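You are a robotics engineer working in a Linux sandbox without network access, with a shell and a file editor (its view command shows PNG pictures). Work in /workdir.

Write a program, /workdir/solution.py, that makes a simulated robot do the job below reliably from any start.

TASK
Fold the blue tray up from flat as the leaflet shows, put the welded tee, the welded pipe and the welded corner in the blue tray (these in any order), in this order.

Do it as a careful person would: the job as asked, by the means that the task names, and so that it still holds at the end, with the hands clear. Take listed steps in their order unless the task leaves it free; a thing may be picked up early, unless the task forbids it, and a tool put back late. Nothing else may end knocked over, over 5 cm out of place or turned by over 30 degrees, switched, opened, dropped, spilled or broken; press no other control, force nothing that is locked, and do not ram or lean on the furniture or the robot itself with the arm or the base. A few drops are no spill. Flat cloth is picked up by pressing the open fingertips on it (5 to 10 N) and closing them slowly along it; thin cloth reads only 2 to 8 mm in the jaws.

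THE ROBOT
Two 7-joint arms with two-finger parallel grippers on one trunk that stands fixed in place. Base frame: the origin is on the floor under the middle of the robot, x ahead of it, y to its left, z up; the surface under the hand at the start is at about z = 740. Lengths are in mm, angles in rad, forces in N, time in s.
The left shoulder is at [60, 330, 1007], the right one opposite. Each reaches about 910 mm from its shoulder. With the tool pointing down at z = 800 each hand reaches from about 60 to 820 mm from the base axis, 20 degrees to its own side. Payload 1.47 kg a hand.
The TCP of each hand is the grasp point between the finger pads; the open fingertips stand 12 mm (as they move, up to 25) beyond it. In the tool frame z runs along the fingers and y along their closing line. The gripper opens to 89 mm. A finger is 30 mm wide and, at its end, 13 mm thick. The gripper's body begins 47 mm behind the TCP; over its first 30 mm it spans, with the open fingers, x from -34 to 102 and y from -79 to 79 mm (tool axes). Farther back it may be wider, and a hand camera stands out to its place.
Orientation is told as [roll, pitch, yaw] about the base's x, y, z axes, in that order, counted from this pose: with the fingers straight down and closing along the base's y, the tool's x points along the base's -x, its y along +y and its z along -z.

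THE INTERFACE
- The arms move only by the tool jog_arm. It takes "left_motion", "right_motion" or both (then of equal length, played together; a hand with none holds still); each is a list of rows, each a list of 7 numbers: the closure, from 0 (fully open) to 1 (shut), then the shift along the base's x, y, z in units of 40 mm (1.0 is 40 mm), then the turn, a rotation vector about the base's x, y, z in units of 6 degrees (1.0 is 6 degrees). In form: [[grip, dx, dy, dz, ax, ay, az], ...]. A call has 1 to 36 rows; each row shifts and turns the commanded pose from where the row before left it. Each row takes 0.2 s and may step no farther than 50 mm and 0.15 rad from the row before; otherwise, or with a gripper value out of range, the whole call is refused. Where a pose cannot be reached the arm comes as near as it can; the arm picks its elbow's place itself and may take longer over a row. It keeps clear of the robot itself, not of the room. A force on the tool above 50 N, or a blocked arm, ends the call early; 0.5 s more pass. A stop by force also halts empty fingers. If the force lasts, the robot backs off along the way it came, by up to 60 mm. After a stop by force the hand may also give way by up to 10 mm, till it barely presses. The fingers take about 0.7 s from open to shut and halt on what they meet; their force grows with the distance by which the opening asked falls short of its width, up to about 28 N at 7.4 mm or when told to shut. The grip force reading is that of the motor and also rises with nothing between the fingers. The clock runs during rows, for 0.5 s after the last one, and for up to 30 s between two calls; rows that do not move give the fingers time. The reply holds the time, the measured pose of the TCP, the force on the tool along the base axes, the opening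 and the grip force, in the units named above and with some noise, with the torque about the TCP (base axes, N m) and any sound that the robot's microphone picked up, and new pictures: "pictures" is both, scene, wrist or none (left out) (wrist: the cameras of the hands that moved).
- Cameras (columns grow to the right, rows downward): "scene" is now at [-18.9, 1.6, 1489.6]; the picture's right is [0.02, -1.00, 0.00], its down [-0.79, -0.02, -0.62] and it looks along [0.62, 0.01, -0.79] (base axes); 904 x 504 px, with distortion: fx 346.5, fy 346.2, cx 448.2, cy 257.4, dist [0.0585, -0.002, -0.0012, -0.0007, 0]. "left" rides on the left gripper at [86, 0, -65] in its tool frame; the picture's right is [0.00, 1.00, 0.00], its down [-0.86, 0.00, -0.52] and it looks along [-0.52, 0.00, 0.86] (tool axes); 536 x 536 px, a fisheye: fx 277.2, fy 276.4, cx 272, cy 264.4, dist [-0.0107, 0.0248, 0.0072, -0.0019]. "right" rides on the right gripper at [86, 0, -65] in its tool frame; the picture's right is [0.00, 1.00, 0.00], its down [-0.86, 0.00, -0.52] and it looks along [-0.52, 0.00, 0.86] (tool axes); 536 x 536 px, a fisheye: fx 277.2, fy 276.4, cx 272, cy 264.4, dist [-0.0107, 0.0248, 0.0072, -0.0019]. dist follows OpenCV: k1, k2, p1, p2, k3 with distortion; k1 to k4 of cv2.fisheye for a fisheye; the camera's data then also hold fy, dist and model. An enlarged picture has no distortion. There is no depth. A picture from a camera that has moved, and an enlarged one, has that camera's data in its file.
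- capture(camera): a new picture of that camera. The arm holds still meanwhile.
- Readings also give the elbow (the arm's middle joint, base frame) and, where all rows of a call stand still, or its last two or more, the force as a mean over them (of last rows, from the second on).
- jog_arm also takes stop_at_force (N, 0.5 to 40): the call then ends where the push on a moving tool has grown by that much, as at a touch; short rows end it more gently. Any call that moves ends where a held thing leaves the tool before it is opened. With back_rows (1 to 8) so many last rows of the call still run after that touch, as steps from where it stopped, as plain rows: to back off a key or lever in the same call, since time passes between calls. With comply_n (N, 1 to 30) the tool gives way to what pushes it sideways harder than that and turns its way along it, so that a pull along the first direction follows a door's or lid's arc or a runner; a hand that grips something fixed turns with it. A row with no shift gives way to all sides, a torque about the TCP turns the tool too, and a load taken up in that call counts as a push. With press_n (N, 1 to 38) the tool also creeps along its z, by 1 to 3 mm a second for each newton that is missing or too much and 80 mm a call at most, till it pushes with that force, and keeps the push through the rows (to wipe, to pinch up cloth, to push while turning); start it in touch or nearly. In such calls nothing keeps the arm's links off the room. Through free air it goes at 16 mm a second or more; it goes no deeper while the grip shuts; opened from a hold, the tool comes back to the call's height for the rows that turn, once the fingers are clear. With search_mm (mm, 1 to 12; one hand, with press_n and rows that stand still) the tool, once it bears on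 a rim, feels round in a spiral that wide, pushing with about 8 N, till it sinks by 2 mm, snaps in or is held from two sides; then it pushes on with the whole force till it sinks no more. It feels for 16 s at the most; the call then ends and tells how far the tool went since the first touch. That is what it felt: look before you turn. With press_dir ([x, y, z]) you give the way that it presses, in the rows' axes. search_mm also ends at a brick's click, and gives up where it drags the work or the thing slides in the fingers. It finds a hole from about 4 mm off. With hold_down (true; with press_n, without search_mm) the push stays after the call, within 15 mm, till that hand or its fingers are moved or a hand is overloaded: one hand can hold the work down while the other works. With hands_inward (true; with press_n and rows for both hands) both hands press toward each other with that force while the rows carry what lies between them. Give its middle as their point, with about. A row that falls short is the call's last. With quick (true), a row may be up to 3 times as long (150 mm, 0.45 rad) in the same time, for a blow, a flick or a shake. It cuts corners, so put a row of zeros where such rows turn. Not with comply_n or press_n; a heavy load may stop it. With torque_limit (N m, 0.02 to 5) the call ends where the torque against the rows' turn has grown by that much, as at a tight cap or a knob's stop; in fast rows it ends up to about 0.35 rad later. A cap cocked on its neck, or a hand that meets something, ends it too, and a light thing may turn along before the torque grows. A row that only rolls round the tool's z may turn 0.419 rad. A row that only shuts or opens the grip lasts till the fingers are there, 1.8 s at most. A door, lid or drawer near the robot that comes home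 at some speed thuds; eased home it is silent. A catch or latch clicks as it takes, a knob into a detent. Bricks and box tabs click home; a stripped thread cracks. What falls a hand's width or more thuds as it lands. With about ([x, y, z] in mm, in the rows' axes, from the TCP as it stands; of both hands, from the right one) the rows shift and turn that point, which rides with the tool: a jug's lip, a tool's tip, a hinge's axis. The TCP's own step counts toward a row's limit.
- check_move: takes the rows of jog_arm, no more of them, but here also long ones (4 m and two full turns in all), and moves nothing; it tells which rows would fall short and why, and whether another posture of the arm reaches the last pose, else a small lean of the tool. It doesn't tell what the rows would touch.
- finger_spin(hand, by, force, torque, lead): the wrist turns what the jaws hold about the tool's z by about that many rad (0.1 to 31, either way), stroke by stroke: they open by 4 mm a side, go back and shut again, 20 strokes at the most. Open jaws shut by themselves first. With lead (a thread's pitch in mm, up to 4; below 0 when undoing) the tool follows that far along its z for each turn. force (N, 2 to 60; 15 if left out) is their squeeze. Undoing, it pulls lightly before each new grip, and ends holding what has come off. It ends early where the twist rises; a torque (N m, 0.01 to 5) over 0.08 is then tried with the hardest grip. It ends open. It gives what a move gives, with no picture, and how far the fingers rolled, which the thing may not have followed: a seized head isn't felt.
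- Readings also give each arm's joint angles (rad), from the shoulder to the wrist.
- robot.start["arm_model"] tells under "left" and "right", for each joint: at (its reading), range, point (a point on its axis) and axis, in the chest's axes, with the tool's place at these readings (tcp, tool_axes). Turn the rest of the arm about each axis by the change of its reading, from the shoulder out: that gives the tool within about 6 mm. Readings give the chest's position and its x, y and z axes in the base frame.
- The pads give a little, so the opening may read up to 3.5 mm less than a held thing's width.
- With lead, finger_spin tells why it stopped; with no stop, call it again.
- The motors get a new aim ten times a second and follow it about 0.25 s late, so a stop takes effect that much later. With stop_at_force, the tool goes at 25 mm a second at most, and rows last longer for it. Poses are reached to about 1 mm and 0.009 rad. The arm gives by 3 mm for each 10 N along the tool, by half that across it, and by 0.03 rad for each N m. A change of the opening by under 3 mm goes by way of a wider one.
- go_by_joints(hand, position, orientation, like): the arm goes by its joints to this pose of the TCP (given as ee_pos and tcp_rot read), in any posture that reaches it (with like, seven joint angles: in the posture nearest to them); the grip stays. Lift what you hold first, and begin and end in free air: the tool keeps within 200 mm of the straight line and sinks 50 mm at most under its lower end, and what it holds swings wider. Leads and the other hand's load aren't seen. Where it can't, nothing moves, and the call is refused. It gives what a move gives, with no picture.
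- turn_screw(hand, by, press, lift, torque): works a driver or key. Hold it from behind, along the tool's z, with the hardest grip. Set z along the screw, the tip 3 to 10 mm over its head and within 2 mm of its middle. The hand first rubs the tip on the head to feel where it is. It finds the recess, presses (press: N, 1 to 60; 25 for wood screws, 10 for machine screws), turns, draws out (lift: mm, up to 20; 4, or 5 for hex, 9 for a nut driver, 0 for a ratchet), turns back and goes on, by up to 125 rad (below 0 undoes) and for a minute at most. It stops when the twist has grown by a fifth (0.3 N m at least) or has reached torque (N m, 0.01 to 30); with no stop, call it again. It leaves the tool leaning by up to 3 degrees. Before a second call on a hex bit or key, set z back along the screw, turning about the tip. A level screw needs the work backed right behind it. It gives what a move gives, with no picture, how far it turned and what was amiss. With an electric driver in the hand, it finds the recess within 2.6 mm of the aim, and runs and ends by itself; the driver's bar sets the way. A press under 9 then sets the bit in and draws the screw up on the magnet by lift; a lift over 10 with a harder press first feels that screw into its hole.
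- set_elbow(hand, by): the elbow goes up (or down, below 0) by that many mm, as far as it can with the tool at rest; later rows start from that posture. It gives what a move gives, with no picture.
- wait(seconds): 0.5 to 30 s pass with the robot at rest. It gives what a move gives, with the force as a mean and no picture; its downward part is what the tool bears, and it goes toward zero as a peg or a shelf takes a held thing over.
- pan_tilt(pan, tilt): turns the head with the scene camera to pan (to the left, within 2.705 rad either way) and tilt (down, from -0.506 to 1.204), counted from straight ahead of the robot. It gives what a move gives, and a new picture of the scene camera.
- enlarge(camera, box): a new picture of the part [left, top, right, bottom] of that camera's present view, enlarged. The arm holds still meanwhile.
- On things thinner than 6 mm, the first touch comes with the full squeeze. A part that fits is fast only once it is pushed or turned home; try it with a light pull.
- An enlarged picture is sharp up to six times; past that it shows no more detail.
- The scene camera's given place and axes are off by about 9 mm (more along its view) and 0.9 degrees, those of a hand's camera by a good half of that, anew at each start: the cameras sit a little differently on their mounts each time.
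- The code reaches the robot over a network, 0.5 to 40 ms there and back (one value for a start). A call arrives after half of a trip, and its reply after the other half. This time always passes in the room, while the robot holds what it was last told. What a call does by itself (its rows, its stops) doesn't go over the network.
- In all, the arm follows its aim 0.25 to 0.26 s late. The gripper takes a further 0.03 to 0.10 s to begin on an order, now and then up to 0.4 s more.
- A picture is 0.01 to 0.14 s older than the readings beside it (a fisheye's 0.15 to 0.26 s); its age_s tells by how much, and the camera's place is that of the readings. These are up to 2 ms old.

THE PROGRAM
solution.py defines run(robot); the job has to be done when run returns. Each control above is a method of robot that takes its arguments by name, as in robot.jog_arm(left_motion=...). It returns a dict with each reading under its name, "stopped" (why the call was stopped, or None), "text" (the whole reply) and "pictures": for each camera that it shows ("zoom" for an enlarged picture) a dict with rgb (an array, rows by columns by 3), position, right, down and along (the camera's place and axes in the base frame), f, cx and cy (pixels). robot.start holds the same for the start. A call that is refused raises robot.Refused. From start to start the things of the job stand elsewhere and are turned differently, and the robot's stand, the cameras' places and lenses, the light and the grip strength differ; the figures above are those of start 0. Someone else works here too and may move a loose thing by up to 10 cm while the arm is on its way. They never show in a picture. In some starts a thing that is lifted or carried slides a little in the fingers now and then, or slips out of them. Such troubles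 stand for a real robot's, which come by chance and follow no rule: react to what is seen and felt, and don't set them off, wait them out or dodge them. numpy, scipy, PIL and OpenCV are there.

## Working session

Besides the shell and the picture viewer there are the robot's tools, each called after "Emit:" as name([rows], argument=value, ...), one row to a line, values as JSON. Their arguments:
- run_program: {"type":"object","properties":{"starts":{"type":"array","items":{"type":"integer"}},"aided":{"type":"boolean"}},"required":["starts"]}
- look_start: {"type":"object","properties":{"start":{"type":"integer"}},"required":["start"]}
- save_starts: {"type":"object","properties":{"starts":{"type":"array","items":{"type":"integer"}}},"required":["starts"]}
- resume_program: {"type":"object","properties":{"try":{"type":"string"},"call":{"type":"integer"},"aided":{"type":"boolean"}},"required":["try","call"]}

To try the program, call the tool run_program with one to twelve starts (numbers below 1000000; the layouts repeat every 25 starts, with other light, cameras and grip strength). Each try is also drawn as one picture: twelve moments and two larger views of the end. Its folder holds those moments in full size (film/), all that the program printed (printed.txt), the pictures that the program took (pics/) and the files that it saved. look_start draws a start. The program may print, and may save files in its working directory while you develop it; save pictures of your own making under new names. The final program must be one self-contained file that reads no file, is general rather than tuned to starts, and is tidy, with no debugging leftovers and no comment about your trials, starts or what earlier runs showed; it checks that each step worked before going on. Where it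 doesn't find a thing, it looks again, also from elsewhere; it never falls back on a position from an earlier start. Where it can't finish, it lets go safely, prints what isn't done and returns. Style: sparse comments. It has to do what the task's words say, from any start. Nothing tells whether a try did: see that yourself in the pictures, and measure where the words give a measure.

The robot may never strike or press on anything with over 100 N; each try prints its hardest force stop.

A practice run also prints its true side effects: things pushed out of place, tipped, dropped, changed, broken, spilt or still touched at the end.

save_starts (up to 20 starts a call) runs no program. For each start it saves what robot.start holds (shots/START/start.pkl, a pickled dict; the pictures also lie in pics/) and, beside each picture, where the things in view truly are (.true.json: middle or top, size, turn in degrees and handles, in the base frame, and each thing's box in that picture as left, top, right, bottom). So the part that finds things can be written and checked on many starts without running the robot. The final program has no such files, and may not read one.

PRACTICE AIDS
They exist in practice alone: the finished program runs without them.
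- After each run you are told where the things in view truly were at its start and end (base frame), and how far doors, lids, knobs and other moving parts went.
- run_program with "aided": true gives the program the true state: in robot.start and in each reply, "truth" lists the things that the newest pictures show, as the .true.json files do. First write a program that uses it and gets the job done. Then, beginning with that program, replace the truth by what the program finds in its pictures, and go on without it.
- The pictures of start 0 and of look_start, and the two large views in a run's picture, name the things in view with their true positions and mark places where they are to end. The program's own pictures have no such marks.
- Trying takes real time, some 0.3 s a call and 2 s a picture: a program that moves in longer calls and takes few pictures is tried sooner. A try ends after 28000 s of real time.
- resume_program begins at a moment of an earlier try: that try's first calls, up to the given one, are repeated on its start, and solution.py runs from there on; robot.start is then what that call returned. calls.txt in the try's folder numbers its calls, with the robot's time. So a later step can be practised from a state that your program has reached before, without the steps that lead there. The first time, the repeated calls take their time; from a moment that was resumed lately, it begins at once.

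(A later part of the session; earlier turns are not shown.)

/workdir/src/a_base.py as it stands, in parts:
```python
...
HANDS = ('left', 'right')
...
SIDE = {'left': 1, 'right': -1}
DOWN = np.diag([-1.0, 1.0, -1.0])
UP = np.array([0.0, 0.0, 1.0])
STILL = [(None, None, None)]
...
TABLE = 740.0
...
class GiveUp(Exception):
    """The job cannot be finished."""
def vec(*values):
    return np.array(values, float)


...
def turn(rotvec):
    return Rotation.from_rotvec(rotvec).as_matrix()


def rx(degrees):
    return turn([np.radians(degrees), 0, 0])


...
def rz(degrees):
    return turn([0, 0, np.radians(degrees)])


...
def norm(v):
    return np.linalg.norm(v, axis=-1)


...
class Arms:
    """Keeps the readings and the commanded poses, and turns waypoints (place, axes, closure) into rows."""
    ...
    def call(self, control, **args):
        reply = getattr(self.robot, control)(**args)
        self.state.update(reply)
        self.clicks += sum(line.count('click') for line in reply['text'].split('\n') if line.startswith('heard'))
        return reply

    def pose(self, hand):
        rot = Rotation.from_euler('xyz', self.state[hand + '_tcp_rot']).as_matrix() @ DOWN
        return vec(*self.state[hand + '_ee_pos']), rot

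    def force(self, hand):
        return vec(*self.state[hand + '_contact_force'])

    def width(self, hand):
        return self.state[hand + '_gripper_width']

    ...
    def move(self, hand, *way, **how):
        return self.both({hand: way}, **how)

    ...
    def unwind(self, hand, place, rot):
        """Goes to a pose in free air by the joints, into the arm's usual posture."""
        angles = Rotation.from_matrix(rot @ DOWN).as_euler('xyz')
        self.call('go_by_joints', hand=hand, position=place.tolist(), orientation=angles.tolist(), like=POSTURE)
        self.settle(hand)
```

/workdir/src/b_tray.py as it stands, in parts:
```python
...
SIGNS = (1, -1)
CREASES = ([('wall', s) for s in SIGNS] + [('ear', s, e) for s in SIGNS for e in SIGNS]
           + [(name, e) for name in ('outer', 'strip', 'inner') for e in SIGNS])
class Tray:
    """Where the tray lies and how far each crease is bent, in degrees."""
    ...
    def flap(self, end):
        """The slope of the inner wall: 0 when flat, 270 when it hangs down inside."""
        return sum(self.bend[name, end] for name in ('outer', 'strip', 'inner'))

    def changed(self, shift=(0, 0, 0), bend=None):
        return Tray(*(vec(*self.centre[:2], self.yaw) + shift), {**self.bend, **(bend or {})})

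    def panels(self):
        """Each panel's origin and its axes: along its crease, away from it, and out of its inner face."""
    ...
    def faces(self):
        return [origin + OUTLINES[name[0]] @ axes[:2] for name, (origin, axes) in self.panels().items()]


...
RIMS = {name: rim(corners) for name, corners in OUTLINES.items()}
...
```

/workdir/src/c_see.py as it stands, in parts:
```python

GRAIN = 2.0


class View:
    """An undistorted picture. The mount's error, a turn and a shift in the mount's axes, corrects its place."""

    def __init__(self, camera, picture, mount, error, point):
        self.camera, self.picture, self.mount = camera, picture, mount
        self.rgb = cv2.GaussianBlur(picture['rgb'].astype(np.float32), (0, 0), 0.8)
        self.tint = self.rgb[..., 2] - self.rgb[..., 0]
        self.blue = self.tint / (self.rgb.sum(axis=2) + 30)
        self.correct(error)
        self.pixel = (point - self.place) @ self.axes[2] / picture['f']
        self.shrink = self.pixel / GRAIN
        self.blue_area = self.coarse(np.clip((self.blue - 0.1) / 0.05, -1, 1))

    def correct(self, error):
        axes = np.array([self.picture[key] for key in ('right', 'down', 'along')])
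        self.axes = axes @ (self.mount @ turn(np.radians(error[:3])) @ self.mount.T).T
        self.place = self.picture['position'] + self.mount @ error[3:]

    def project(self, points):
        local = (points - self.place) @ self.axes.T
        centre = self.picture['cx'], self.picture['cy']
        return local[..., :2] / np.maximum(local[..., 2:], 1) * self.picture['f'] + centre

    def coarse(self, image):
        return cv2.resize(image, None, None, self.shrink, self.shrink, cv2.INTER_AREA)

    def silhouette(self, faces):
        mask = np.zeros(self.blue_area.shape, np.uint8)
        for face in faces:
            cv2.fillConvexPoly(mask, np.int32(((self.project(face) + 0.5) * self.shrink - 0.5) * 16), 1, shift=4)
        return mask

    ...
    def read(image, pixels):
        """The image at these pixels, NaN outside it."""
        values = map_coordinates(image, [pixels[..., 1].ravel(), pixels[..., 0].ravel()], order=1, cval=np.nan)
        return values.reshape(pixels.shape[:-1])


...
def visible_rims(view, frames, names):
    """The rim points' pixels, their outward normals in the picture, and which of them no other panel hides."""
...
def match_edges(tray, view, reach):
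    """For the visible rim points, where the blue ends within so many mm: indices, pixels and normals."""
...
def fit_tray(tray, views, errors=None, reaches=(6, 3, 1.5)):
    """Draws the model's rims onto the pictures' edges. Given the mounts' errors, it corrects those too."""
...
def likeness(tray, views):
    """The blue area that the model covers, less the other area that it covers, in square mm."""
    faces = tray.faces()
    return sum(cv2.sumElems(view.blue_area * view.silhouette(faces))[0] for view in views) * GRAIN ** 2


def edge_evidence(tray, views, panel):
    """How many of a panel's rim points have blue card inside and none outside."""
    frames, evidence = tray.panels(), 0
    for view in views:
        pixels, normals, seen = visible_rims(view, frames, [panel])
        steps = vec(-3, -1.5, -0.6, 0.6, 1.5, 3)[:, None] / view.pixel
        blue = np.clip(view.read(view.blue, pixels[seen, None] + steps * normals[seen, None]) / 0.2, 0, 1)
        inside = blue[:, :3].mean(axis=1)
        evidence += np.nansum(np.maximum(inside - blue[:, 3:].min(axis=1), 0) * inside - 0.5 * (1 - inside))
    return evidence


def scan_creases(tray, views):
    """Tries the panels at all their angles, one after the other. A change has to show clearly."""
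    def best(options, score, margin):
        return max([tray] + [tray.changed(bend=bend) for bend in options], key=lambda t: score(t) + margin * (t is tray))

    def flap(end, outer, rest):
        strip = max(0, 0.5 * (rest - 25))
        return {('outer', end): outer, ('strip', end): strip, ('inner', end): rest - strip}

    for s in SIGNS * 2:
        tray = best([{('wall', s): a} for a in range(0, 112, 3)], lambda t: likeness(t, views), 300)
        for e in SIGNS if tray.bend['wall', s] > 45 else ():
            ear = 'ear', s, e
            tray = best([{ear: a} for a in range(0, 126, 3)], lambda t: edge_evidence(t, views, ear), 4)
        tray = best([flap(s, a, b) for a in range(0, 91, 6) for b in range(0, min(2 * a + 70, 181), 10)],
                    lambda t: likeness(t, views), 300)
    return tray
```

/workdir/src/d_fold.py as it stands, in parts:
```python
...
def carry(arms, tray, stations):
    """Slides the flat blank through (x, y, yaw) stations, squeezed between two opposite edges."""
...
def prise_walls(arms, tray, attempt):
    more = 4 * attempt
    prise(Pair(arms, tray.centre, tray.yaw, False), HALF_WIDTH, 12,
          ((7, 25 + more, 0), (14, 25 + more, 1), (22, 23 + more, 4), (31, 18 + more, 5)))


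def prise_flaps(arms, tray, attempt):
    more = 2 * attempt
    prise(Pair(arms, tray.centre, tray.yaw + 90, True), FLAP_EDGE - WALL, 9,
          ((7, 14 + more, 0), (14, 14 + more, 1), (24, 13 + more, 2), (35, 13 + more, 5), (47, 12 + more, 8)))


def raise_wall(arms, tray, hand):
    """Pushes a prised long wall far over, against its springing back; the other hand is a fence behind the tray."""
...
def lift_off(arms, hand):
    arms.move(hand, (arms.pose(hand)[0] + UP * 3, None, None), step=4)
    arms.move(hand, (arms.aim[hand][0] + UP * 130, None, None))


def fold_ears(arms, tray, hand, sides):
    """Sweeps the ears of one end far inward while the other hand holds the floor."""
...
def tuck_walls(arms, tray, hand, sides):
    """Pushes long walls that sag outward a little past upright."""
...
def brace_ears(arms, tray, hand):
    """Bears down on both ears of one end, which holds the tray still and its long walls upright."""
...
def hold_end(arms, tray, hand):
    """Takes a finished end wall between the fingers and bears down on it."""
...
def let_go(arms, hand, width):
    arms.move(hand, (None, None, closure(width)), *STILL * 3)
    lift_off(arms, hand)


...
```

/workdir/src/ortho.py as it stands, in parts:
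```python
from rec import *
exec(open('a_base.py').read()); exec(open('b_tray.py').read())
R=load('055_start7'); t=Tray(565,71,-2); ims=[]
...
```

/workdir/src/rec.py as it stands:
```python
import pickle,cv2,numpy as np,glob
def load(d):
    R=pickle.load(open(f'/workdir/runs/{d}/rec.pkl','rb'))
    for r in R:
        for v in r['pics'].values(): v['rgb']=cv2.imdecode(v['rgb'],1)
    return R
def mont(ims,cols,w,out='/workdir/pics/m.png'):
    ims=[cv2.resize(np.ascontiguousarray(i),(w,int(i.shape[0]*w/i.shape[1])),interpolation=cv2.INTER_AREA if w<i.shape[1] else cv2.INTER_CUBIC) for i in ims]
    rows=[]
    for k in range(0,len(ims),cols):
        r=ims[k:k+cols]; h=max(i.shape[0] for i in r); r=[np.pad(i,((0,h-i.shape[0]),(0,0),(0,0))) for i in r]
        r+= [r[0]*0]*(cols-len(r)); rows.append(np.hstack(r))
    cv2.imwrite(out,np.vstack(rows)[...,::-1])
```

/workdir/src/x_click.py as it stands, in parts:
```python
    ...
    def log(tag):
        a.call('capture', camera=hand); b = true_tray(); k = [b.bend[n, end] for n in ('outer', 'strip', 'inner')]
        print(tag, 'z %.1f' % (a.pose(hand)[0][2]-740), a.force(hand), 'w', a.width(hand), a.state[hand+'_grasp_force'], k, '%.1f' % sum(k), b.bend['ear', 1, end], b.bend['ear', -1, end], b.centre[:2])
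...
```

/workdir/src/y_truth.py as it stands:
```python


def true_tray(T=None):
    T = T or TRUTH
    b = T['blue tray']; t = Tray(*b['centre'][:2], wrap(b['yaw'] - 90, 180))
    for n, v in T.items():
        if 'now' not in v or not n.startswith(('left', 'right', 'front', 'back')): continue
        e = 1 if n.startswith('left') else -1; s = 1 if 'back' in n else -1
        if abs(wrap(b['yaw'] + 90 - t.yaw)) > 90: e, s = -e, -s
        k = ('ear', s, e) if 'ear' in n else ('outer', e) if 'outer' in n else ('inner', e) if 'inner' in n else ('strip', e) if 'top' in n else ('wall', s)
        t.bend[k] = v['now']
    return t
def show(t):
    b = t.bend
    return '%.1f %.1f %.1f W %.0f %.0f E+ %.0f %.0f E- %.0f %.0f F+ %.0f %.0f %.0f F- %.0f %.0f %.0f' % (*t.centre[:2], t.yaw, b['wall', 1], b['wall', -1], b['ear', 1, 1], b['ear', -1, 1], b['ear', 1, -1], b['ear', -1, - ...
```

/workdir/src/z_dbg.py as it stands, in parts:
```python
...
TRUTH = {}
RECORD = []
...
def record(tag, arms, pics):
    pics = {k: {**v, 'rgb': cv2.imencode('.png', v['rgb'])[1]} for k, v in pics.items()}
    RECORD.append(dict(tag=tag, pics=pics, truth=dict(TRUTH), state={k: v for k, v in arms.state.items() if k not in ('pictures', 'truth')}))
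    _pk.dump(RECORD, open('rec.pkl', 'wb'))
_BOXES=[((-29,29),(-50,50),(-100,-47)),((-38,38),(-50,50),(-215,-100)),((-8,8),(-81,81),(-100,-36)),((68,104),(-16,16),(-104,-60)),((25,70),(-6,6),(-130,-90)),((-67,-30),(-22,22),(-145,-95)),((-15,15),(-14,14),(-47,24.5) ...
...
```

```bash
cd /workdir/src; python3 - <<'E'
s=open('c_see.py').read()
i=s.index('def edge_evidence'); j=s.index('def scan_creases')
s=s[:i]+'''def edge_evidence(tray, views, ear):
    """How many of an ear's free rim points lie on an edge of any kind, less a share of those that don't."""
    frames, evidence = tray.panels(), 0
    for view in views:
        pixels, normals, seen = visible_rims(view, frames, [ear])
        seen &= RIMS['ear'][:, 1] > 8
        probes = pixels[seen, None] + np.linspace(-3, 3, 5)[:, None] / view.pixel * normals[seen, None]
        layers = np.clip(view.read(view.blue, probes) / 0.2, 0, 1), np.log(view.read(view.light, probes))
        evidence += np.nansum(np.minimum(np.abs(np.diff(layers)).sum(axis=(0, 2)) / 0.6, 1) - 0.4)
    return evidence


'''+s[j:]
i=s.index('class View'); j=s.index('    def project')
s=s[:i]+'''class View:
    """An undistorted picture of the place round a point, corrected by its camera's error: a turn and a shift."""

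    def __init__(self, camera, picture, error, point):
        self.camera, self.picture = camera, picture
        self.rgb = cv2.GaussianBlur(picture['rgb'].astype(np.float32), (0, 0), 0.8)
        self.light = self.rgb.sum(axis=2) + 30
        self.tint = self.rgb[..., 2] - self.rgb[..., 0]
        self.blue = self.tint / self.light
        self.correct(error)
        self.pixel = (point - self.place) @ self.axes[2] / picture['f']
        self.shrink = self.pixel / GRAIN
        self.blue_area = self.coarse(np.clip((self.blue - 0.1) / 0.05, -1, 1))

    def correct(self, error):
        self.axes = turn(np.radians(error[:3])) @ camera_axes(self.picture)
        self.place = self.picture['position'] + error[3:] @ self.axes

'''+s[j:]
s=s.replace('''GRAIN = 2.0

''','''GRAIN = 2.0
CAMERAS = ('scene', *HANDS)


def camera_axes(picture):
    return np.array([picture[key] for key in ('right', 'down', 'along')])

''')
s=s.replace("lambda t: edge_evidence(t, views, ear), 4)","lambda t: edge_evidence(t, views, ear), 6)")
s+='''

def climb(tray, views):
    """Shifts and turns the model till it covers the most blue."""
    best = likeness(tray, views)
    for size in (16, 8, 4, 2):
        moved = True
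        while moved:
            moved = False
            for step in size * np.vstack([np.diag([1, 1, 0.4]), np.diag([-1, -1, -0.4])]):
                other = tray.changed(step)
                score = likeness(other, views)
                if score > best:
                    tray, best, moved = other, score, True
    return tray


def coverage(tray, views):
    """The share of the model's picture that is blue."""
    masks = [view.silhouette(tray.faces()) > 0 for view in views]
    return np.mean(np.hstack([view.blue_area[mask] > 0 for view, mask in zip(views, masks)] + [False]))
'''
open('c_see.py','w').write(s)
open('c_eyes.py','w').write('''

class Eyes:
    """Takes the pictures and keeps what is known of the cameras' errors."""

    def __init__(self, arms):
        self.arms = arms
        self.errors = {camera: np.zeros(6) for camera in CAMERAS}
        self.lenses = dict(arms.state['pictures'])
        self.mounts = {}
        for hand in HANDS:
            (place, rot), lens = arms.pose(hand), self.lenses[hand]
            self.mounts[hand] = (lens['position'] - place) @ rot, camera_axes(lens) @ rot

    def turn_head(self, pan, tilt):
        self.lenses.update(self.arms.call('pan_tilt', pan=pan, tilt=tilt)['pictures'])

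    def zoom(self, camera, points):
        """An enlarged view of the part of a camera's picture that holds these points."""
        lens = self.lenses[camera]
        place, axes = lens['position'], camera_axes(lens)
        if camera in HANDS:
            (origin, rot), (offset, axes) = self.arms.pose(camera), self.mounts[camera]
            place, axes = origin + rot @ offset, axes @ rot.T
        local = (points - place) @ axes.T
        off_axis = norm(local[:, :2]) + 1e-6
        angle = np.minimum(np.arctan2(off_axis, local[:, 2]), 1.4)
        radius = lens['f'] * (angle if camera in HANDS else np.tan(angle))
        pixels = local[:, :2] * (radius / off_axis)[:, None] + (lens['cx'], lens['cy'])
        size = vec(*lens['rgb'].shape[1::-1])
        box = *np.clip(pixels.min(axis=0), 0, size - 40), *np.clip(pixels.max(axis=0), 40, size)
        picture = self.arms.call('enlarge', camera=camera, box=[int(v) for v in box])['pictures']['zoom']
        return View(camera, picture, self.errors[camera], points.mean(axis=0))

    def around(self, tray, camera):
        corners = np.vstack(tray.faces() + Tray(*tray.centre[:2], tray.yaw).faces()[:1])
        return self.zoom(camera, np.vstack([corners + shift for shift in 25 * np.vstack([np.eye(3), -np.eye(3)])]))

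    def search(self, tray):
        """Looks for the tray all over the table."""
        views = [self.zoom('scene', np.array([(x, y, TABLE) for x in (300, 900) for y in (-560, 560)]))]
        tries = (Tray(x, y, yaw, tray.bend) for x in range(400, 800, 40) for y in range(-360, 361, 40)
                 for yaw in range(-90, 90, 15))
        return climb(max(tries, key=lambda t: likeness(t, views)), views)

    def measure(self, tray):
        """With both hands at rest: where the tray is and how it is bent, starting from what is expected."""
        for _ in range(3):
            views = [self.around(tray, camera) for camera in CAMERAS]
            start, tray = tray, fit_tray(scan_creases(climb(tray, views), views), views)
            if coverage(tray, views) < 0.85:
                tray = self.search(start)
            elif norm(tray.centre - start.centre) < 20:
                return tray
        raise GiveUp('the tray is not to be seen')

    def calibrate(self, tray):
        """Looks at the flat blank from many sides and corrects the cameras so that their pictures agree."""
        views = [self.around(tray, camera) for camera in CAMERAS]
        for hand in HANDS:
            for yaw in (10 * SIDE[hand], 110 * SIDE[hand]):
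                middle = vec(min(tray.centre[0], 560), *tray.centre[1:])
                self.arms.move(hand, (middle + rz(yaw) @ vec(-80, 0, 220), rz(yaw) @ DOWN, 0), *STILL * 2)
                views.append(self.around(tray, hand))
            self.arms.rest(hand)
        return fit_tray(tray, views, self.errors, (25, 16, 10, 6, 3, 1.5, 1.5))
''')
s=open('a_base.py').read()
s+='''
    def rest(self, *hands):
        """Puts hands out to the sides, where their cameras look at the middle of the table."""
        for hand in hands:
            side, here = SIDE[hand], self.pose(hand)[0]
            place = vec(440, 460 * side, 1000)
            if norm(here - place) < 5:
                continue
            if here[2] < 1000:
                try:
                    self.move(hand, (vec(*here[:2], max(here[2], 900)), None, None), (vec(480, 300 * side, 980), None, 0))
                except Trouble:
                    pass
            self.unwind(hand, place, rx(-40 * side) @ rz(15 * side) @ DOWN)
'''
open('a_base.py','w').write(s)
E
cat > t_load.py <<'E'
from rec import *
import time
for f in ('a_base.py','b_tray.py','c_see.py','y_truth.py'): exec(open('/workdir/src/'+f).read())
np.set_printoptions(precision=2,suppress=True,linewidth=200)
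def undist(c):
    if c.get('model')!='fisheye': return c
    K=np.array([[c['f'],0,c['cx']],[0,c['fy'],c['cy']],[0,0,1]]); N=np.array([[260.,0,400],[0,260,400],[0,0,1]])
    return {**c,'rgb':cv2.fisheye.undistortImage(c['rgb'],K,np.array(c['dist']),Knew=N,new_size=(800,800)),'f':260.,'cx':400,'cy':400}
def views(r,err,c=(520,40,740)): return [View(k,undist(p),err[k],vec(*c)) for k,p in r['pics'].items()]
def draw(v,t,reach=1.5):
    im=v.picture['rgb'].copy(); fr=t.panels(); px,n,seen=visible_rims(v,fr,fr); found=match_edges(t,v,reach)[0]
    for i in np.flatnonzero(seen): cv2.circle(im,tuple(np.round(px[i]*16).astype(int)),16,(0,255,0) if i in found else (255,0,0),-1,cv2.LINE_AA,4)
    return im
E
cat > x_fold.py <<'E'

_zoom = Eyes.zoom
def _zoom2(s, cam, pts):
    v = _zoom(s, cam, pts); record('zoom', s.arms, {cam: v.picture}); return v
Eyes.zoom = _zoom2
def look(a, E, t, tag):
    a.rest(*HANDS); t0 = _time.process_time(); t = E.measure(t)
    print(a.n, tag, '%.0fs' % (_time.process_time()-t0)); print('     ', show(t))
    if TRUTH: print('     ', show(true_tray()))
    return t
_mv = Arms.move
WATCH = []
def _mv2(s, h, *way, **kw):
    if h not in WATCH or not TRUTH: return _mv(s, h, *way, **kw)
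    r = _mv(s, h, *way, **kw); s.call('capture', camera=h); b = true_tray(); e = SIDE[h]
    print('   ', s.n, 'z %.1f' % (s.pose(h)[0][2]-740), s.force(h), 'w', s.width(h), '%.1f %.0f %.1f |' % (b.bend['outer', e], b.bend['strip', e], b.flap(e)), ' '.join('%.0f' % b.bend[k] for k in (('ear', 1, e), ('ear', -1, e), ('wall', 1), ('wall', -1))), '| %d %d %d' % (*b.centre[:2], b.yaw))
    return r
Arms.move = _mv2
def watch(h, f, *a):
    WATCH.append(h); f(*a); WATCH.clear()
def s_carry(a, t):
    goal = vec(500, 40, 0); now = vec(*t.centre[:2], t.yaw); n = int(max(abs(t.yaw)/12, norm(goal[:2]-now[:2])/40)) + 1
    carry(a, t, [now + (goal-now)*f for f in np.linspace(0, 1, n+1)[1:]]); t.centre[:2] = goal[:2]; t.yaw = 0
def s_roll1(a, t): brace_ears(a, t, 'right'); watch('left', roll_end, a, t, 'left'); lift_off(a, 'right')
def s_roll2(a, t): hold_end(a, t, 'left'); watch('right', roll_end, a, t, 'right'); let_go(a, 'left', 36)
STEPS = [('carried', s_carry), ('prised', lambda a, t: prise_walls(a, t, 0)),
  ('wall1', lambda a, t: raise_wall(a, t, 'left')), ('wall2', lambda a, t: raise_wall(a, t, 'right')),
  ('ears1', lambda a, t: fold_ears(a, t, 'left', (-1, 1))), ('ears2', lambda a, t: fold_ears(a, t, 'right', (-1, 1))),
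  ('flaps', lambda a, t: prise_flaps(a, t, 0)), ('tucked', lambda a, t: tuck_walls(a, t, 'left', SIGNS)), ('roll1', s_roll1), ('roll2', s_roll2)]
def steps(robot, first, last=None, err=None, guess=None):
    a = Arms(robot); names = [n for n, _ in STEPS]
    if err:
        a.state['pictures'] = {}; pics = {}
        for c in CAMERAS: pics.update(a.call('capture', camera=c)['pictures'])
        a.state['pictures'] = pics
    E = Eyes(a)
    if err: E.errors = {k: vec(*v) for k, v in err.items()}; t = guess
    else:
        a.rest(*HANDS); E.turn_head(0, 0.9); t = E.search(Tray(0, 0, 0)); print('search', show(t)); t = E.calibrate(t)
        print('cal', show(t), {k: np.round(v, 2).tolist() for k, v in E.errors.items()})
    t = look(a, E, t, 'start')
    for n, f in STEPS[names.index(first):names.index(last)+1 if last else None]:
        try: f(a, t)
        except Trouble as x:
            print('TROUBLE', x); WATCH.clear()
            for h in HANDS: a.move(h, (None, None, min(a.grip[h], .7)), (a.aim[h][0]+UP*130, None, None))
            look(a, E, t, 'trouble'); return
        t = look(a, E, t.changed(), n)
def guess(w=80, ear=90, f1=(0,0,13), f2=(0,0,13), at=(503, 42, 0)):
    return Tray(*at, {c: w if c[0]=='wall' else ear if c[0]=='ear' else (f1 if c[1] > 0 else f2)[('outer','strip','inner').index(c[0])] for c in CREASES})
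E
cat > x_run.py <<'E'
def run(robot): steps(robot, 'carried')
E
cat > dev.sh <<'E'
#!/bin/bash
cd /workdir/src; ./mk.sh a_base.py b_tray.py c_see.py c_eyes.py d_fold.py z_dbg.py y_truth.py x_fold.py x_run.py
E
chmod +x dev.sh; ./dev.sh; python3 - <<'E'
import re
s=open('/workdir/src/z_dbg.py').read()
s=s.replace("""    RECORD.append(dict(tag=tag, pics=pics, truth=dict(TRUTH), state={k: v for k, v in arms.state.items() if k not in ('pictures', 'truth')}))
    _pk.dump(RECORD, open('rec.pkl', 'wb'))""","""    _pk.dump(dict(tag=tag, n=arms.n, pics=pics, truth=dict(TRUTH), state={k: v for k, v in arms.state.items() if k not in ('pictures', 'truth')}), open('rec.pkl', 'ab'))""")
open('/workdir/src/z_dbg.py','w').write(s)
s=open('/workdir/src/rec.py').read()
s=s.replace("""    R=pickle.load(open(f'/workdir/runs/{d}/rec.pkl','rb'))
""","""    f=open(glob.glob(f'/workdir/runs/{d}*/rec.pkl')[0],'rb'); R=[]
    while f.peek(1):
        x=pickle.load(f); R+= x if isinstance(x,list) else [x]
""")
open('/workdir/src/rec.py','w').write(s)
E
./dev.sh
```

```text
(no output)
```

Emit:
run_program(starts=[6], aided=true)

```text
start 6: the program ran to its end; ended at 678 s after 358 calls; force stops 0; side effects: none; picture: runs/057_start6/film.png
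truly, at the start (base frame, mm): blue tray middle [556.0, 55.0, 741.0], turned -80.0 degrees; welded tee middle [615.0, 410.0, 758.0], turned -4.0 degrees; blue tray inside top [559.0, 56.0, 743.0], turned -80.0 degrees; welded pipe middle [709.0, -259.0, 760.0], turned -1.0 degrees; welded corner middle [825.0, -222.0, 758.0], turned 88.0 degrees; blue tray left outer wall middle [532.0, 193.0, 741.0], turned to 0.0 degrees (shut 90.0, open 0.0); blue tray left wall top middle [526.0, 227.0, 741.0], turned to 0.0 degrees (shut 90.0, open 0.0); blue tray left inner wall middle [520.0, 261.0, 741.0], turned to 0.0 degrees (shut 90.0, open 0.0); blue tray left front ear middle [437.0, 171.0, 741.0], turned to 0.0 degrees (shut 90.0, open 0.0); blue tray left back ear middle [628.0, 204.0, 741.0], turned to 0.0 degrees (shut 90.0, open 0.0); blue tray front wall middle [459.0, 38.0, 741.0], turned to 0.0 degrees (shut 90.0, open 0.0); long apron middle [654.0, -701.0, 767.0], turned 0.0 degrees; blue tray back wall middle [652.0, 72.0, 741.0], turned to 0.0 degrees (shut 90.0, open 0.0); long apron middle [654.0, -747.0, 767.0], turned 0.0 degrees; long rib middle [654.0, -793.0, 767.0], turned 0.0 degrees; long rib middle [654.0, -839.0, 767.0], turned 0.0 degrees
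truly, at the end (base frame, mm): blue tray middle [503.0, 42.0, 741.0], turned -90.0 degrees; welded tee middle [615.0, 410.0, 758.0], turned -4.0 degrees; blue tray inside top [507.0, 42.0, 743.0], turned -90.0 degrees; welded pipe middle [709.0, -259.0, 760.0], turned -1.0 degrees; welded corner middle [825.0, -222.0, 758.0], turned 88.0 degrees; blue tray left wall top middle [503.0, 147.0, 805.0], turned to 77.5 degrees (shut 90.0, open 0.0); blue tray left front ear middle [466.0, 147.0, 772.0], turned to 89.6 degrees (shut 90.0, open 0.0); blue tray left outer wall middle [503.0, 151.0, 773.0], turned to 89.7 degrees (shut 90.0, open 0.0); blue tray left inner wall middle [503.0, 144.0, 775.0], turned to 101.7 degrees (shut 90.0, open 0.0); long apron middle [654.0, -701.0, 767.0], turned 0.0 degrees; blue tray left back ear middle [541.0, 148.0, 773.0], turned to 89.6 degrees (shut 90.0, open 0.0); long apron middle [654.0, -747.0, 767.0], turned 0.0 degrees; blue tray right wall top middle [503.0, -63.0, 805.0], turned to 84.2 degrees (shut 90.0, open 0.0)
truly, parts that move: blue tray left outer wall turns from 90 (shut) to 0 (open) degrees: 0 at the start, -0.1 to 90.5 on the way, 89.7 at the end; blue tray left wall top turns from 90 (shut) to 0 (open) degrees: 0 at the start, -0.2 to 80.4 on the way, 77.5 at the end; blue tray left inner wall turns from 90 (shut) to 0 (open) degrees: 0 at the start, -0.1 to 133.7 on the way, 101.7 at the end; blue tray left front ear turns from 90 (shut) to 0 (open) degrees: 0 at the start, -2.3 to 152.4 on the way, 89.6 at the end; blue tray left back ear turns from 90 (shut) to 0 (open) degrees: 0 at the start, -6.4 to 154.3 on the way, 89.6 at the end; blue tray front wall turns from 90 (shut) to 0 (open) degrees: 0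 at the start, -0.3 to 136.3 on the way, 89.1 at the end; blue tray back wall turns from 90 (shut) to 0 (open) degrees: 0 at the start, 0 to 139.1 on the way, 87 at the end; blue tray right inner wall turns from 90 (shut) to 0 (open) degrees: 0 at the start, 0 to 132.4 on the way, 95.1 at the end
   275 z 49.3 [ 0.   0.2 -0.5] w 43.9 89.6 79 268.8 | 90 90 92 89 | 504 41 0
    277 z 169.6 [ 0.2 -0.6 -0.4] w 43.9 89.6 79 268.8 | 90 90 87 89 | 504 41 0
288 roll1 5s
      506.0 41.2 0.0 W 88 89 E+ 80 81 E- 85 84 F+ 90 62 72 F- -1 3 10
      504.0 41.0 0.0 W 87 89 E+ 90 90 E- 85 83 F+ 90 79 100 F- 0 -0 13
    294 z 45.2 [ 0.4 -0.1 -0.2] w 9.2 0.2 -0 12.7 | 85 83 87 89 | 503 41 0
    297 z 64.7 [ 0.  -2.9  1. ] w 8.7 8.1 12 66.0 | 85 83 87 89 | 503 42 0
    299 z 91.9 [ 0.8 -2.2  2.7] w 56.9 90.4 20 158.3 | 90 90 87 89 | 503 42 0
    301 z 84.0 [ 0.5 -2.1  3.1] w 49.7 90.4 30 178.0 | 90 90 87 89 | 503 42 0
    303 z 80.4 [0.1 0.4 2.8] w 41.8 90.4 37 190.4 | 90 90 87 89 | 503 42 0
    305 z 78.0 [0.6 1.3 3.8] w 36.4 89.4 37 203.8 | 90 90 87 89 | 503 42 0
    308 z 78.4 [ 0.1 -0.9  4.1] w 28.1 86.3 34 215.4 | 90 90 87 89 | 502 42 0
    310 z 78.3 [ 0.1  1.1 -1. ] w 19.2 87.7 32 234.3 | 89 89 87 89 | 503 42 0
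    312 z 79.9 [-0.9  3.3 -1.3] w 15.1 89.5 30 245.9 | 90 90 87 89 | 503 41 0
    314 z 81.2 [-1.5  2.6 -1.9] w 12.9 90.4 29 251.7 | 90 90 87 89 | 503 40 0
    316 z 79.1 [ 0.3  2.9 -0.8] w 12.9 90.4 30 252.7 | 90 90 87 89 | 503 41 0
    318 z 78.0 [-4.8  2.1 10.7] w 12.3 90.4 33 254.5 | 90 90 87 89 | 504 42 1
    320 z 70.8 [-2.8  0.6 18.3] w 11.6 90.5 45 262.0 | 90 90 87 89 | 504 42 1
    322 z 58.2 [ 2.   1.3 11.2] w 10.0 90.4 56 268.1 | 90 90 87 89 | 504 42 1
    324 z 51.4 [0.5 0.5 9.5] w 9.6 90.4 59 269.9 | 90 90 87 89 | 504 42 1
    326 z 47.9 [-0.1  1.1  9.3] w 9.6 90.4 60 270.0 | 90 90 87 89 | 504 42 0
    328 z 45.8 [0.9 0.7 9.6] w 9.6 90.4 60 270.0 | 90 90 87 89 | 504 42 0
    330 z 44.5 [-1.7 -0.2 11.7] w 9.6 90.4 61 270.0 | 90 90 87 89 | 504 42 0
    332 z 44.0 [-3.1 -1.5 18. ] w 9.6 90.4 61 270.1 | 90 90 87 89 | 504 42 1
    334 z 42.8 [-5.4 -1.6 20.8] w 9.6 90.0 70 270.0 | 90 90 87 89 | 504 42 1
  > 335 heard: click, click
    336 z 41.5 [-5.4 -3.2 22.3] w 9.6 89.7 80 270.0 | 90 90 87 89 | 504 42 1
    338 z 41.3 [-6.4 -3.4 28. ] w 10.2 89.7 80 270.0 | 90 90 87 89 | 504 42 1
    340 z 40.5 [-7.1 -3.5 30.3] w 10.2 89.6 85 270.0 | 90 90 87 89 | 504 42 1
    342 z 41.1 [ 0.8 -0.1  0.7] w 18.0 89.6 84 268.9 | 90 90 87 89 | 503 42 0
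    344 z 46.0 [-0.5 -0.2  0.2] w 44.2 89.6 84 268.9 | 90 90 87 89 | 503 42 0
    346 z 165.6 [-0.7  0.1  0.8] w 44.2 89.6 84 268.9 | 90 90 87 89 | 503 42 0
358 roll2 6s
      504.9 43.1 0.1 W 88 89 E+ 81 81 E- 81 125 F+ 90 66 68 F- 90 61 101
      503.0 42.0 0.0 W 87 89 E+ 90 90 E- 90 90 F+ 90 78 102 F- 90 84 95
```

```bash
cd /workdir; head -80 runs/057_start6/printed.txt
```

```text
search 554.0 54.0 9.4 W 0 0 E+ 0 0 E- 0 0 F+ 0 0 0 F- 0 0 0
cal 556.6 55.3 9.7 W -0 0 E+ 0 0 E- -0 -1 F+ 0 1 -1 F- -0 3 -3 {'scene': [0.3, 0.3, 0.13, 1.93, -7.76, 11.6], 'left': [-0.39, -0.01, -0.81, 7.54, -3.14, 12.44], 'right': [0.07, 0.38, 0.25, -0.75, -0.22, -1.36]}
28 start 4s
      556.6 55.2 9.8 W -0 0 E+ 0 0 E- -1 -1 F+ 0 1 -1 F- -1 4 -4
      556.0 55.0 10.0 W 0 0 E+ 0 0 E- 0 0 F+ 0 0 0 F- 0 0 0
53 carried 4s
      499.5 40.4 0.0 W -0 1 E+ 0 1 E- -1 -0 F+ 0 2 -2 F- -1 4 -3
      498.0 40.0 0.0 W 0 0 E+ 0 0 E- 0 0 F+ 0 0 -0 F- 0 -0 -0
79 prised 4s
      500.2 41.2 -0.0 W 10 12 E+ 0 0 E- -1 -0 F+ 1 3 -4 F- -0 4 -5
      499.0 41.0 0.0 W 10 11 E+ -0 -0 E- -0 -0 F+ 0 -0 -0 F- -0 0 0
99 wall1 5s
      501.8 42.5 0.8 W 83 12 E+ -1 1 E- -1 -0 F+ 0 4 -4 F- -0 5 -5
      501.0 42.0 1.0 W 83 11 E+ -1 -0 E- -1 -0 F+ 0 0 -0 F- -0 0 0
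119 wall2 6s
      507.0 42.7 1.2 W 83 81 E+ -1 -1 E- -1 94 F+ -0 5 -5 F- 0 3 -4
      506.0 42.0 1.0 W 83 81 E+ -1 -1 E- -1 -1 F+ -0 0 -0 F- -0 0 0
146 ears1 6s
      505.9 42.2 1.2 W 77 77 E+ 92 86 E- -1 -1 F+ -0 3 -3 F- -1 6 -5
      505.0 42.0 1.0 W 77 76 E+ 91 86 E- -1 -1 F+ 0 0 -0 F- -0 0 0
173 ears2 3s
      505.0 43.0 1.1 W 78 77 E+ 92 86 E- 92 92 F+ -0 2 -1 F- -1 4 -3
      504.0 42.0 1.0 W 78 77 E+ 91 86 E- 91 91 F+ 0 0 -0 F- -0 0 0
198 flaps 6s
      505.2 42.7 1.2 W 78 77 E+ 92 86 E- 91 92 F+ 1 -1 16 F- -0 1 12
      504.0 42.0 1.0 W 78 77 E+ 91 86 E- 91 90 F+ 0 -0 14 F- -0 -0 13
220 tucked 5s
      505.7 41.1 0.4 W 83 82 E+ 92 86 E- 89 91 F+ 0 -1 16 F- -0 2 11
      505.0 41.0 0.0 W 83 81 E+ 91 86 E- 89 88 F+ 0 -0 14 F- 0 -0 13
    226 z 43.7 [-0.4  0.3 -0.1] w 10.1 0.0 -0 14.1 | 91 86 92 92 | 505 41 0
    229 z 65.1 [-0.4  2.  -0.8] w 9.9 8.8 12 65.9 | 91 86 92 92 | 505 39 0
    231 z 92.5 [1.3 4.  2.6] w 56.9 90.4 19 156.8 | 91 90 92 92 | 504 39 0
    233 z 85.8 [-0.1  1.8  2.3] w 49.7 90.4 28 174.1 | 91 90 92 92 | 504 39 0
    235 z 82.5 [-0.2  0.8  2.7] w 41.6 90.4 35 186.4 | 91 90 92 92 | 504 39 0
    237 z 80.6 [ 1.1 -0.8  4. ] w 35.9 89.0 36 199.1 | 91 90 92 92 | 504 39 0
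    240 z 79.3 [-0.7  0.1  3.4] w 27.6 86.0 34 215.7 | 91 90 92 90 | 504 39 0
    243 z 79.6 [0.3 0.3 0.3] w 21.1 86.8 30 228.6 | 89 89 92 89 | 504 40 0
    245 z 80.4 [-1.1 -1.4  0.1] w 15.6 89.3 26 242.4 | 90 90 92 89 | 505 42 0
    247 z 82.4 [-0.1 -0.6  0.5] w 12.9 90.4 26 250.3 | 90 90 92 89 | 505 43 0
    249 z 80.5 [0.6 0.2 0.2] w 12.9 90.4 27 250.8 | 90 90 92 89 | 505 43 0
    251 z 78.9 [-3.5  5.5 16.5] w 12.5 90.4 30 252.7 | 90 90 92 89 | 505 42 0
    253 z 71.4 [-1.9  5.1 18.5] w 12.6 90.5 40 259.0 | 90 90 92 89 | 505 42 0
    255 z 59.5 [ 0.6  3.5 13.6] w 10.9 90.5 51 265.7 | 90 90 92 89 | 505 42 0
    257 z 51.6 [1.1 2.2 9. ] w 10.2 90.4 56 268.4 | 90 90 92 89 | 505 42 0
    259 z 47.4 [1.4 3.8 6.9] w 9.5 90.4 59 269.4 | 90 90 92 89 | 505 42 0
    261 z 44.9 [1.2 2.7 8.2] w 9.2 90.4 60 269.8 | 90 90 92 89 | 505 41 0
    263 z 44.2 [ 0.3  4.7 13.7] w 9.2 90.4 61 270.0 | 90 90 92 89 | 505 41 0
    265 z 43.8 [-0.9  5.6 17. ] w 9.2 90.4 62 270.0 | 90 90 92 89 | 505 41 0
    267 z 42.5 [-1.8  5.7 20.4] w 9.6 90.3 71 270.4 | 90 90 92 89 | 505 41 0
  > 268 heard: click, click
    269 z 41.3 [-2.   6.1 24.6] w 9.6 90.1 80 270.4 | 90 90 92 89 | 505 41 0
    271 z 41.0 [-2.6  7.1 29.8] w 9.6 90.1 80 270.4 | 90 90 92 89 | 505 41 0
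    273 z 41.4 [-0.2  0.3  1.2] w 17.7 89.6 79 268.8 | 90 90 92 89 | 505 41 0
    275 z 49.3 [ 0.   0.2 -0.5] w 43.9 89.6 79 268.8 | 90 90 92 89 | 504 41 0
    277 z 169.6 [ 0.2 -0.6 -0.4] w 43.9 89.6 79 268.8 | 90 90 87 89 | 504 41 0
288 roll1 5s
      506.0 41.2 0.0 W 88 89 E+ 80 81 E- 85 84 F+ 90 62 72 F- -1 3 10
      504.0 41.0 0.0 W 87 89 E+ 90 90 E- 85 83 F+ 90 79 100 F- 0 -0 13
    294 z 45.2 [ 0.4 -0.1 -0.2] w 9.2 0.2 -0 12.7 | 85 83 87 89 | 503 41 0
    297 z 64.7 [ 0.  -2.9  1. ] w 8.7 8.1 12 66.0 | 85 83 87 89 | 503 42 0
    299 z 91.9 [ 0.8 -2.2  2.7] w 56.9 90.4 20 158.3 | 90 90 87 89 | 503 42 0
    301 z 84.0 [ 0.5 -2.1  3.1] w 49.7 90.4 30 178.0 | 90 90 87 89 | 503 42 0
    303 z 80.4 [0.1 0.4 2.8] w 41.8 90.4 37 190.4 | 90 90 87 89 | 503 42 0
    305 z 78.0 [0.6 1.3 3.8] w 36.4 89.4 37 203.8 | 90 90 87 89 | 503 42 0
    308 z 78.4 [ 0.1 -0.9  4.1] w 28.1 86.3 34 215.4 | 90 90 87 89 | 502 42 0
    310 z 78.3 [ 0.1  1.1 -1. ] w 19.2 87.7 32 234.3 | 89 89 87 89 | 503 42 0
    312 z 79.9 [-0.9  3.3 -1.3] w 15.1 89.5 30 245.9 | 90 90 87 89 | 503 41 0
    314 z 81.2 [-1.5  2.6 -1.9] w 12.9 90.4 29 251.7 | 90 90 87 89 | 503 40 0
    316 z 79.1 [ 0.3  2.9 -0.8] w 12.9 90.4 30 252.7 | 90 90 87 89 | 503 41 0
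    318 z 78.0 [-4.8  2.1 10.7] w 12.3 90.4 33 254.5 | 90 90 87 89 | 504 42 1
    320 z 70.8 [-2.8  0.6 18.3] w 11.6 90.5 45 262.0 | 90 90 87 89 | 504 42 1
    322 z 58.2 [ 2.   1.3 11.2] w 10.0 90.4 56 268.1 | 90 90 87 89 | 504 42 1
    324 z 51.4 [0.5 0.5 9.5] w 9.6 90.4 59 269.9 | 90 90 87 89 | 504 42 1
    326 z 47.9 [-0.1  1.1  9.3] w 9.6 90.4 60 270.0 | 90 90 87 89 | 504 42 0
    328 z 45.8 [0.9 0.7 9.6] w 9.6 90.4 60 270.0 | 90 90 87 89 | 504 42 0
    330 z 44.5 [-1.7 -0.2 11.7] w 9.6 90.4 61 270.0 | 90 90 87 89 | 504 42 0
    332 z 44.0 [-3.1 -1.5 18. ] w 9.6 90.4 61 270.1 | 90 90 87 89 | 504 42 1
    334 z 42.8 [-5.4 -1.6 20.8] w 9.6 90.0 70 270.0 | 90 90 87 89 | 504 42 1
  > 335 heard: click, click
    336 z 41.5 [-5.4 -3.2 22.3] w 9.6 89.7 80 270.0 | 90 90 87 89 | 504 42 1
```

View /workdir/runs/057_start6/film.png

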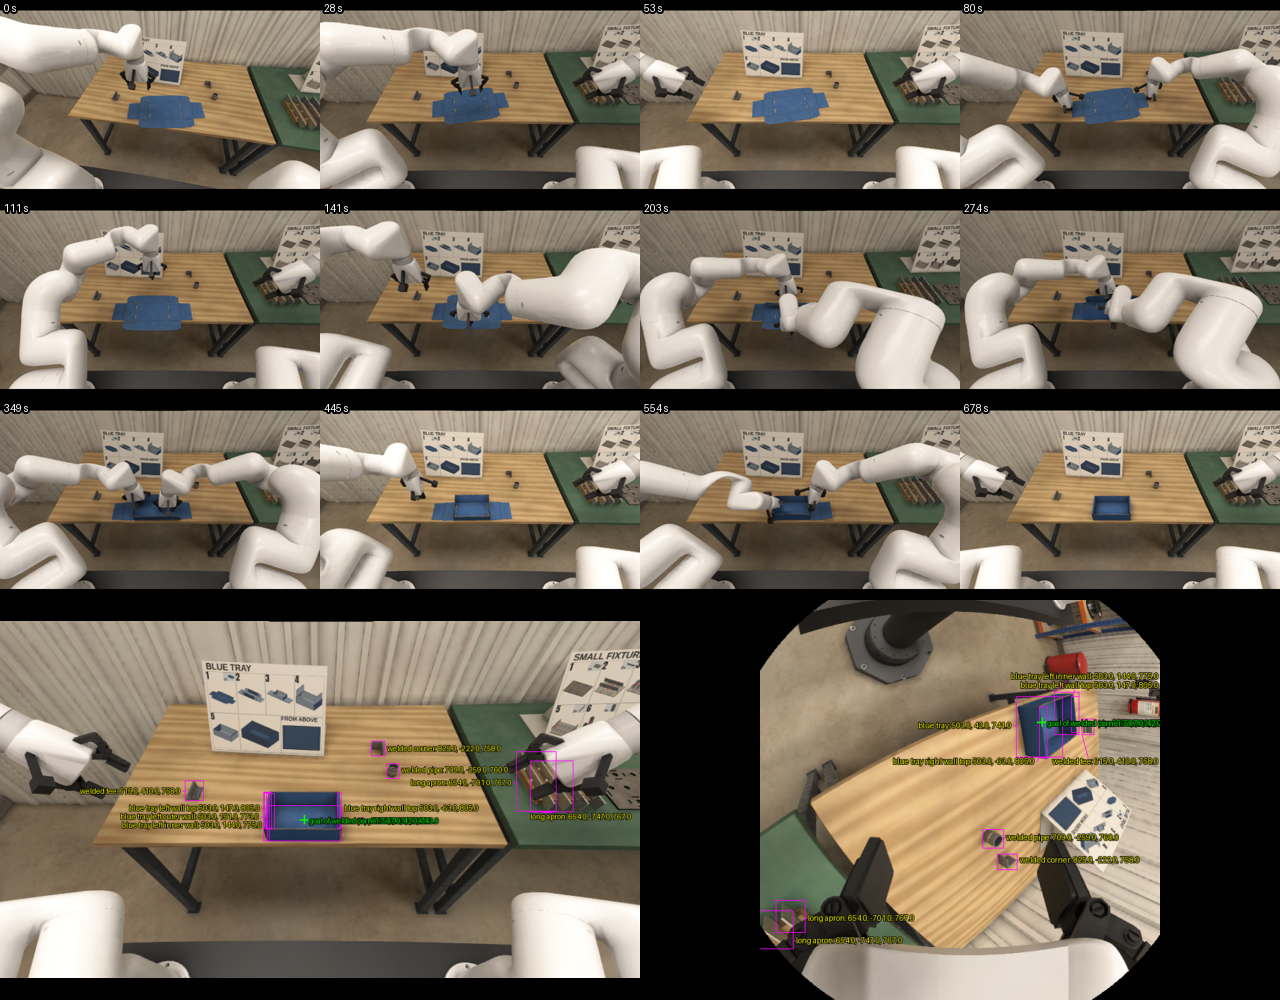

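```bash
cd /workdir; cp solution.py dev/sol_fold_ok.py; ls shots/0 shots/0/pics; python3 - <<'E'
import json,glob,numpy as np
for s in range(12):
    T={}
    for f in sorted(glob.glob(f'shots/{s}/pics/*.true.json')):
        d=json.load(open(f)); d=d if isinstance(d,list) else d.get('things',d)
        for t in d: T[t['name']]=t
    out=[]
    for n in ('blue tray','welded tee','welded pipe','welded corner'):
        t=T.get(n)
        if not t: out.append(n+' -'); continue
        c=t['centre']; r=np.hypot(c[0]-60,abs(c[1])-330)
        out.append('%s (%d,%d,%d) r%d'%(n.split()[1],c[0],c[1],t['yaw'],r))
    print(s,' '.join(out), [ (n,T[n]['centre']) for n in T if 'leaf' in n][:2])
print(T['welded tee'],T['welded corner'],T['welded pipe'])
E
```

```text
shots/0:
pics
start.pkl

shots/0/pics:
000_left.json
000_left.png
000_left.true.json
000_right.json
000_right.png
000_right.true.json
000_scene.json
000_scene.png
000_scene.true.json
0 tray (618,-36,74) r630 tee (564,298,31) r505 pipe (548,-401,-156) r493 corner (609,-439,-97) r559 []
1 tray (490,-21,111) r529 tee (536,366,-142) r477 pipe (636,-309,87) r576 corner (560,-297,6) r501 []
2 tray (664,166,-86) r625 tee (454,110,80) r451 pipe (439,-338,-121) r379 corner (540,-497,-152) r508 []
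3 tray (519,-134,-4) r499 tee (482,81,-62) r489 pipe (589,-378,-43) r531 corner (481,-468,-128) r443 [('leaflet', [792.0, -156.0, 873.0])]
4 tray (575,10,139) r606 tee (548,291,26) r489 pipe (502,-254,11) r448 corner (681,-272,-160) r623 []
5 tray (489,-87,101) r493 tee (577,295,6) r518 pipe (373,-415,-38) r324 corner (615,-352,-101) r555 []
6 tray (556,55,-80) r567 tee (615,410,-4) r560 pipe (709,-259,-1) r652 corner (825,-222,88) r772 []
7 tray (565,71,-92) r567 tee (566,444,-146) r518 pipe (515,-297,98) r456 corner (431,-246,-140) r380 []
8 tray (591,93,152) r581 tee (625,297,-92) r565 pipe (433,-477,106) r400 corner (765,-255,69) r708 []
9 tray (564,167,-134) r529 tee (512,396,-21) r456 pipe (649,-130,-80) r622 corner (604,-58,-148) r608 []
10 tray (578,138,-104) r552 tee (518,382,-28) r460 pipe (634,-127,-81) r608 corner (664,-217,-113) r614 []
11 tray (574,167,61) r539 tee (449,365,39) r390 pipe (635,-192,-94) r591 corner (433,-64,144) r458 []
{'name': 'welded tee', 'centre': [449.0, 365.0, 758.0], 'size': [56.0, 40.0, 36.0], 'yaw': 39.0, 'tilt': 0, 'foot_top_z': [740.0, 776.0], 'box': [320, 246, 344, 275]} {'name': 'welded corner', 'centre': [433.0, -64.0, 758.0], 'size': [40.0, 40.0, 36.0], 'yaw': 144.0, 'tilt': 0, 'foot_top_z': [740.0, 776.0], 'box': [495, 278, 522, 298]} {'name': 'welded pipe', 'centre': [635.0, -192.0, 760.0], 'size': [33.0, 33.0, 40.0], 'yaw': -94.0, 'tilt': 0, 'foot_top_z': [740.0, 780.0], 'box': [557, 224, 573, 244]}
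```

```bash
cd /workdir/src; python3 - <<'E'
from rec import *
ims=[cv2.imread(f'/workdir/shots/{s}/pics/000_scene.png')[...,::-1][20:380,170:740] for s in range(12)]
mont(ims,3,640)
E
```

```text
(no output)
```

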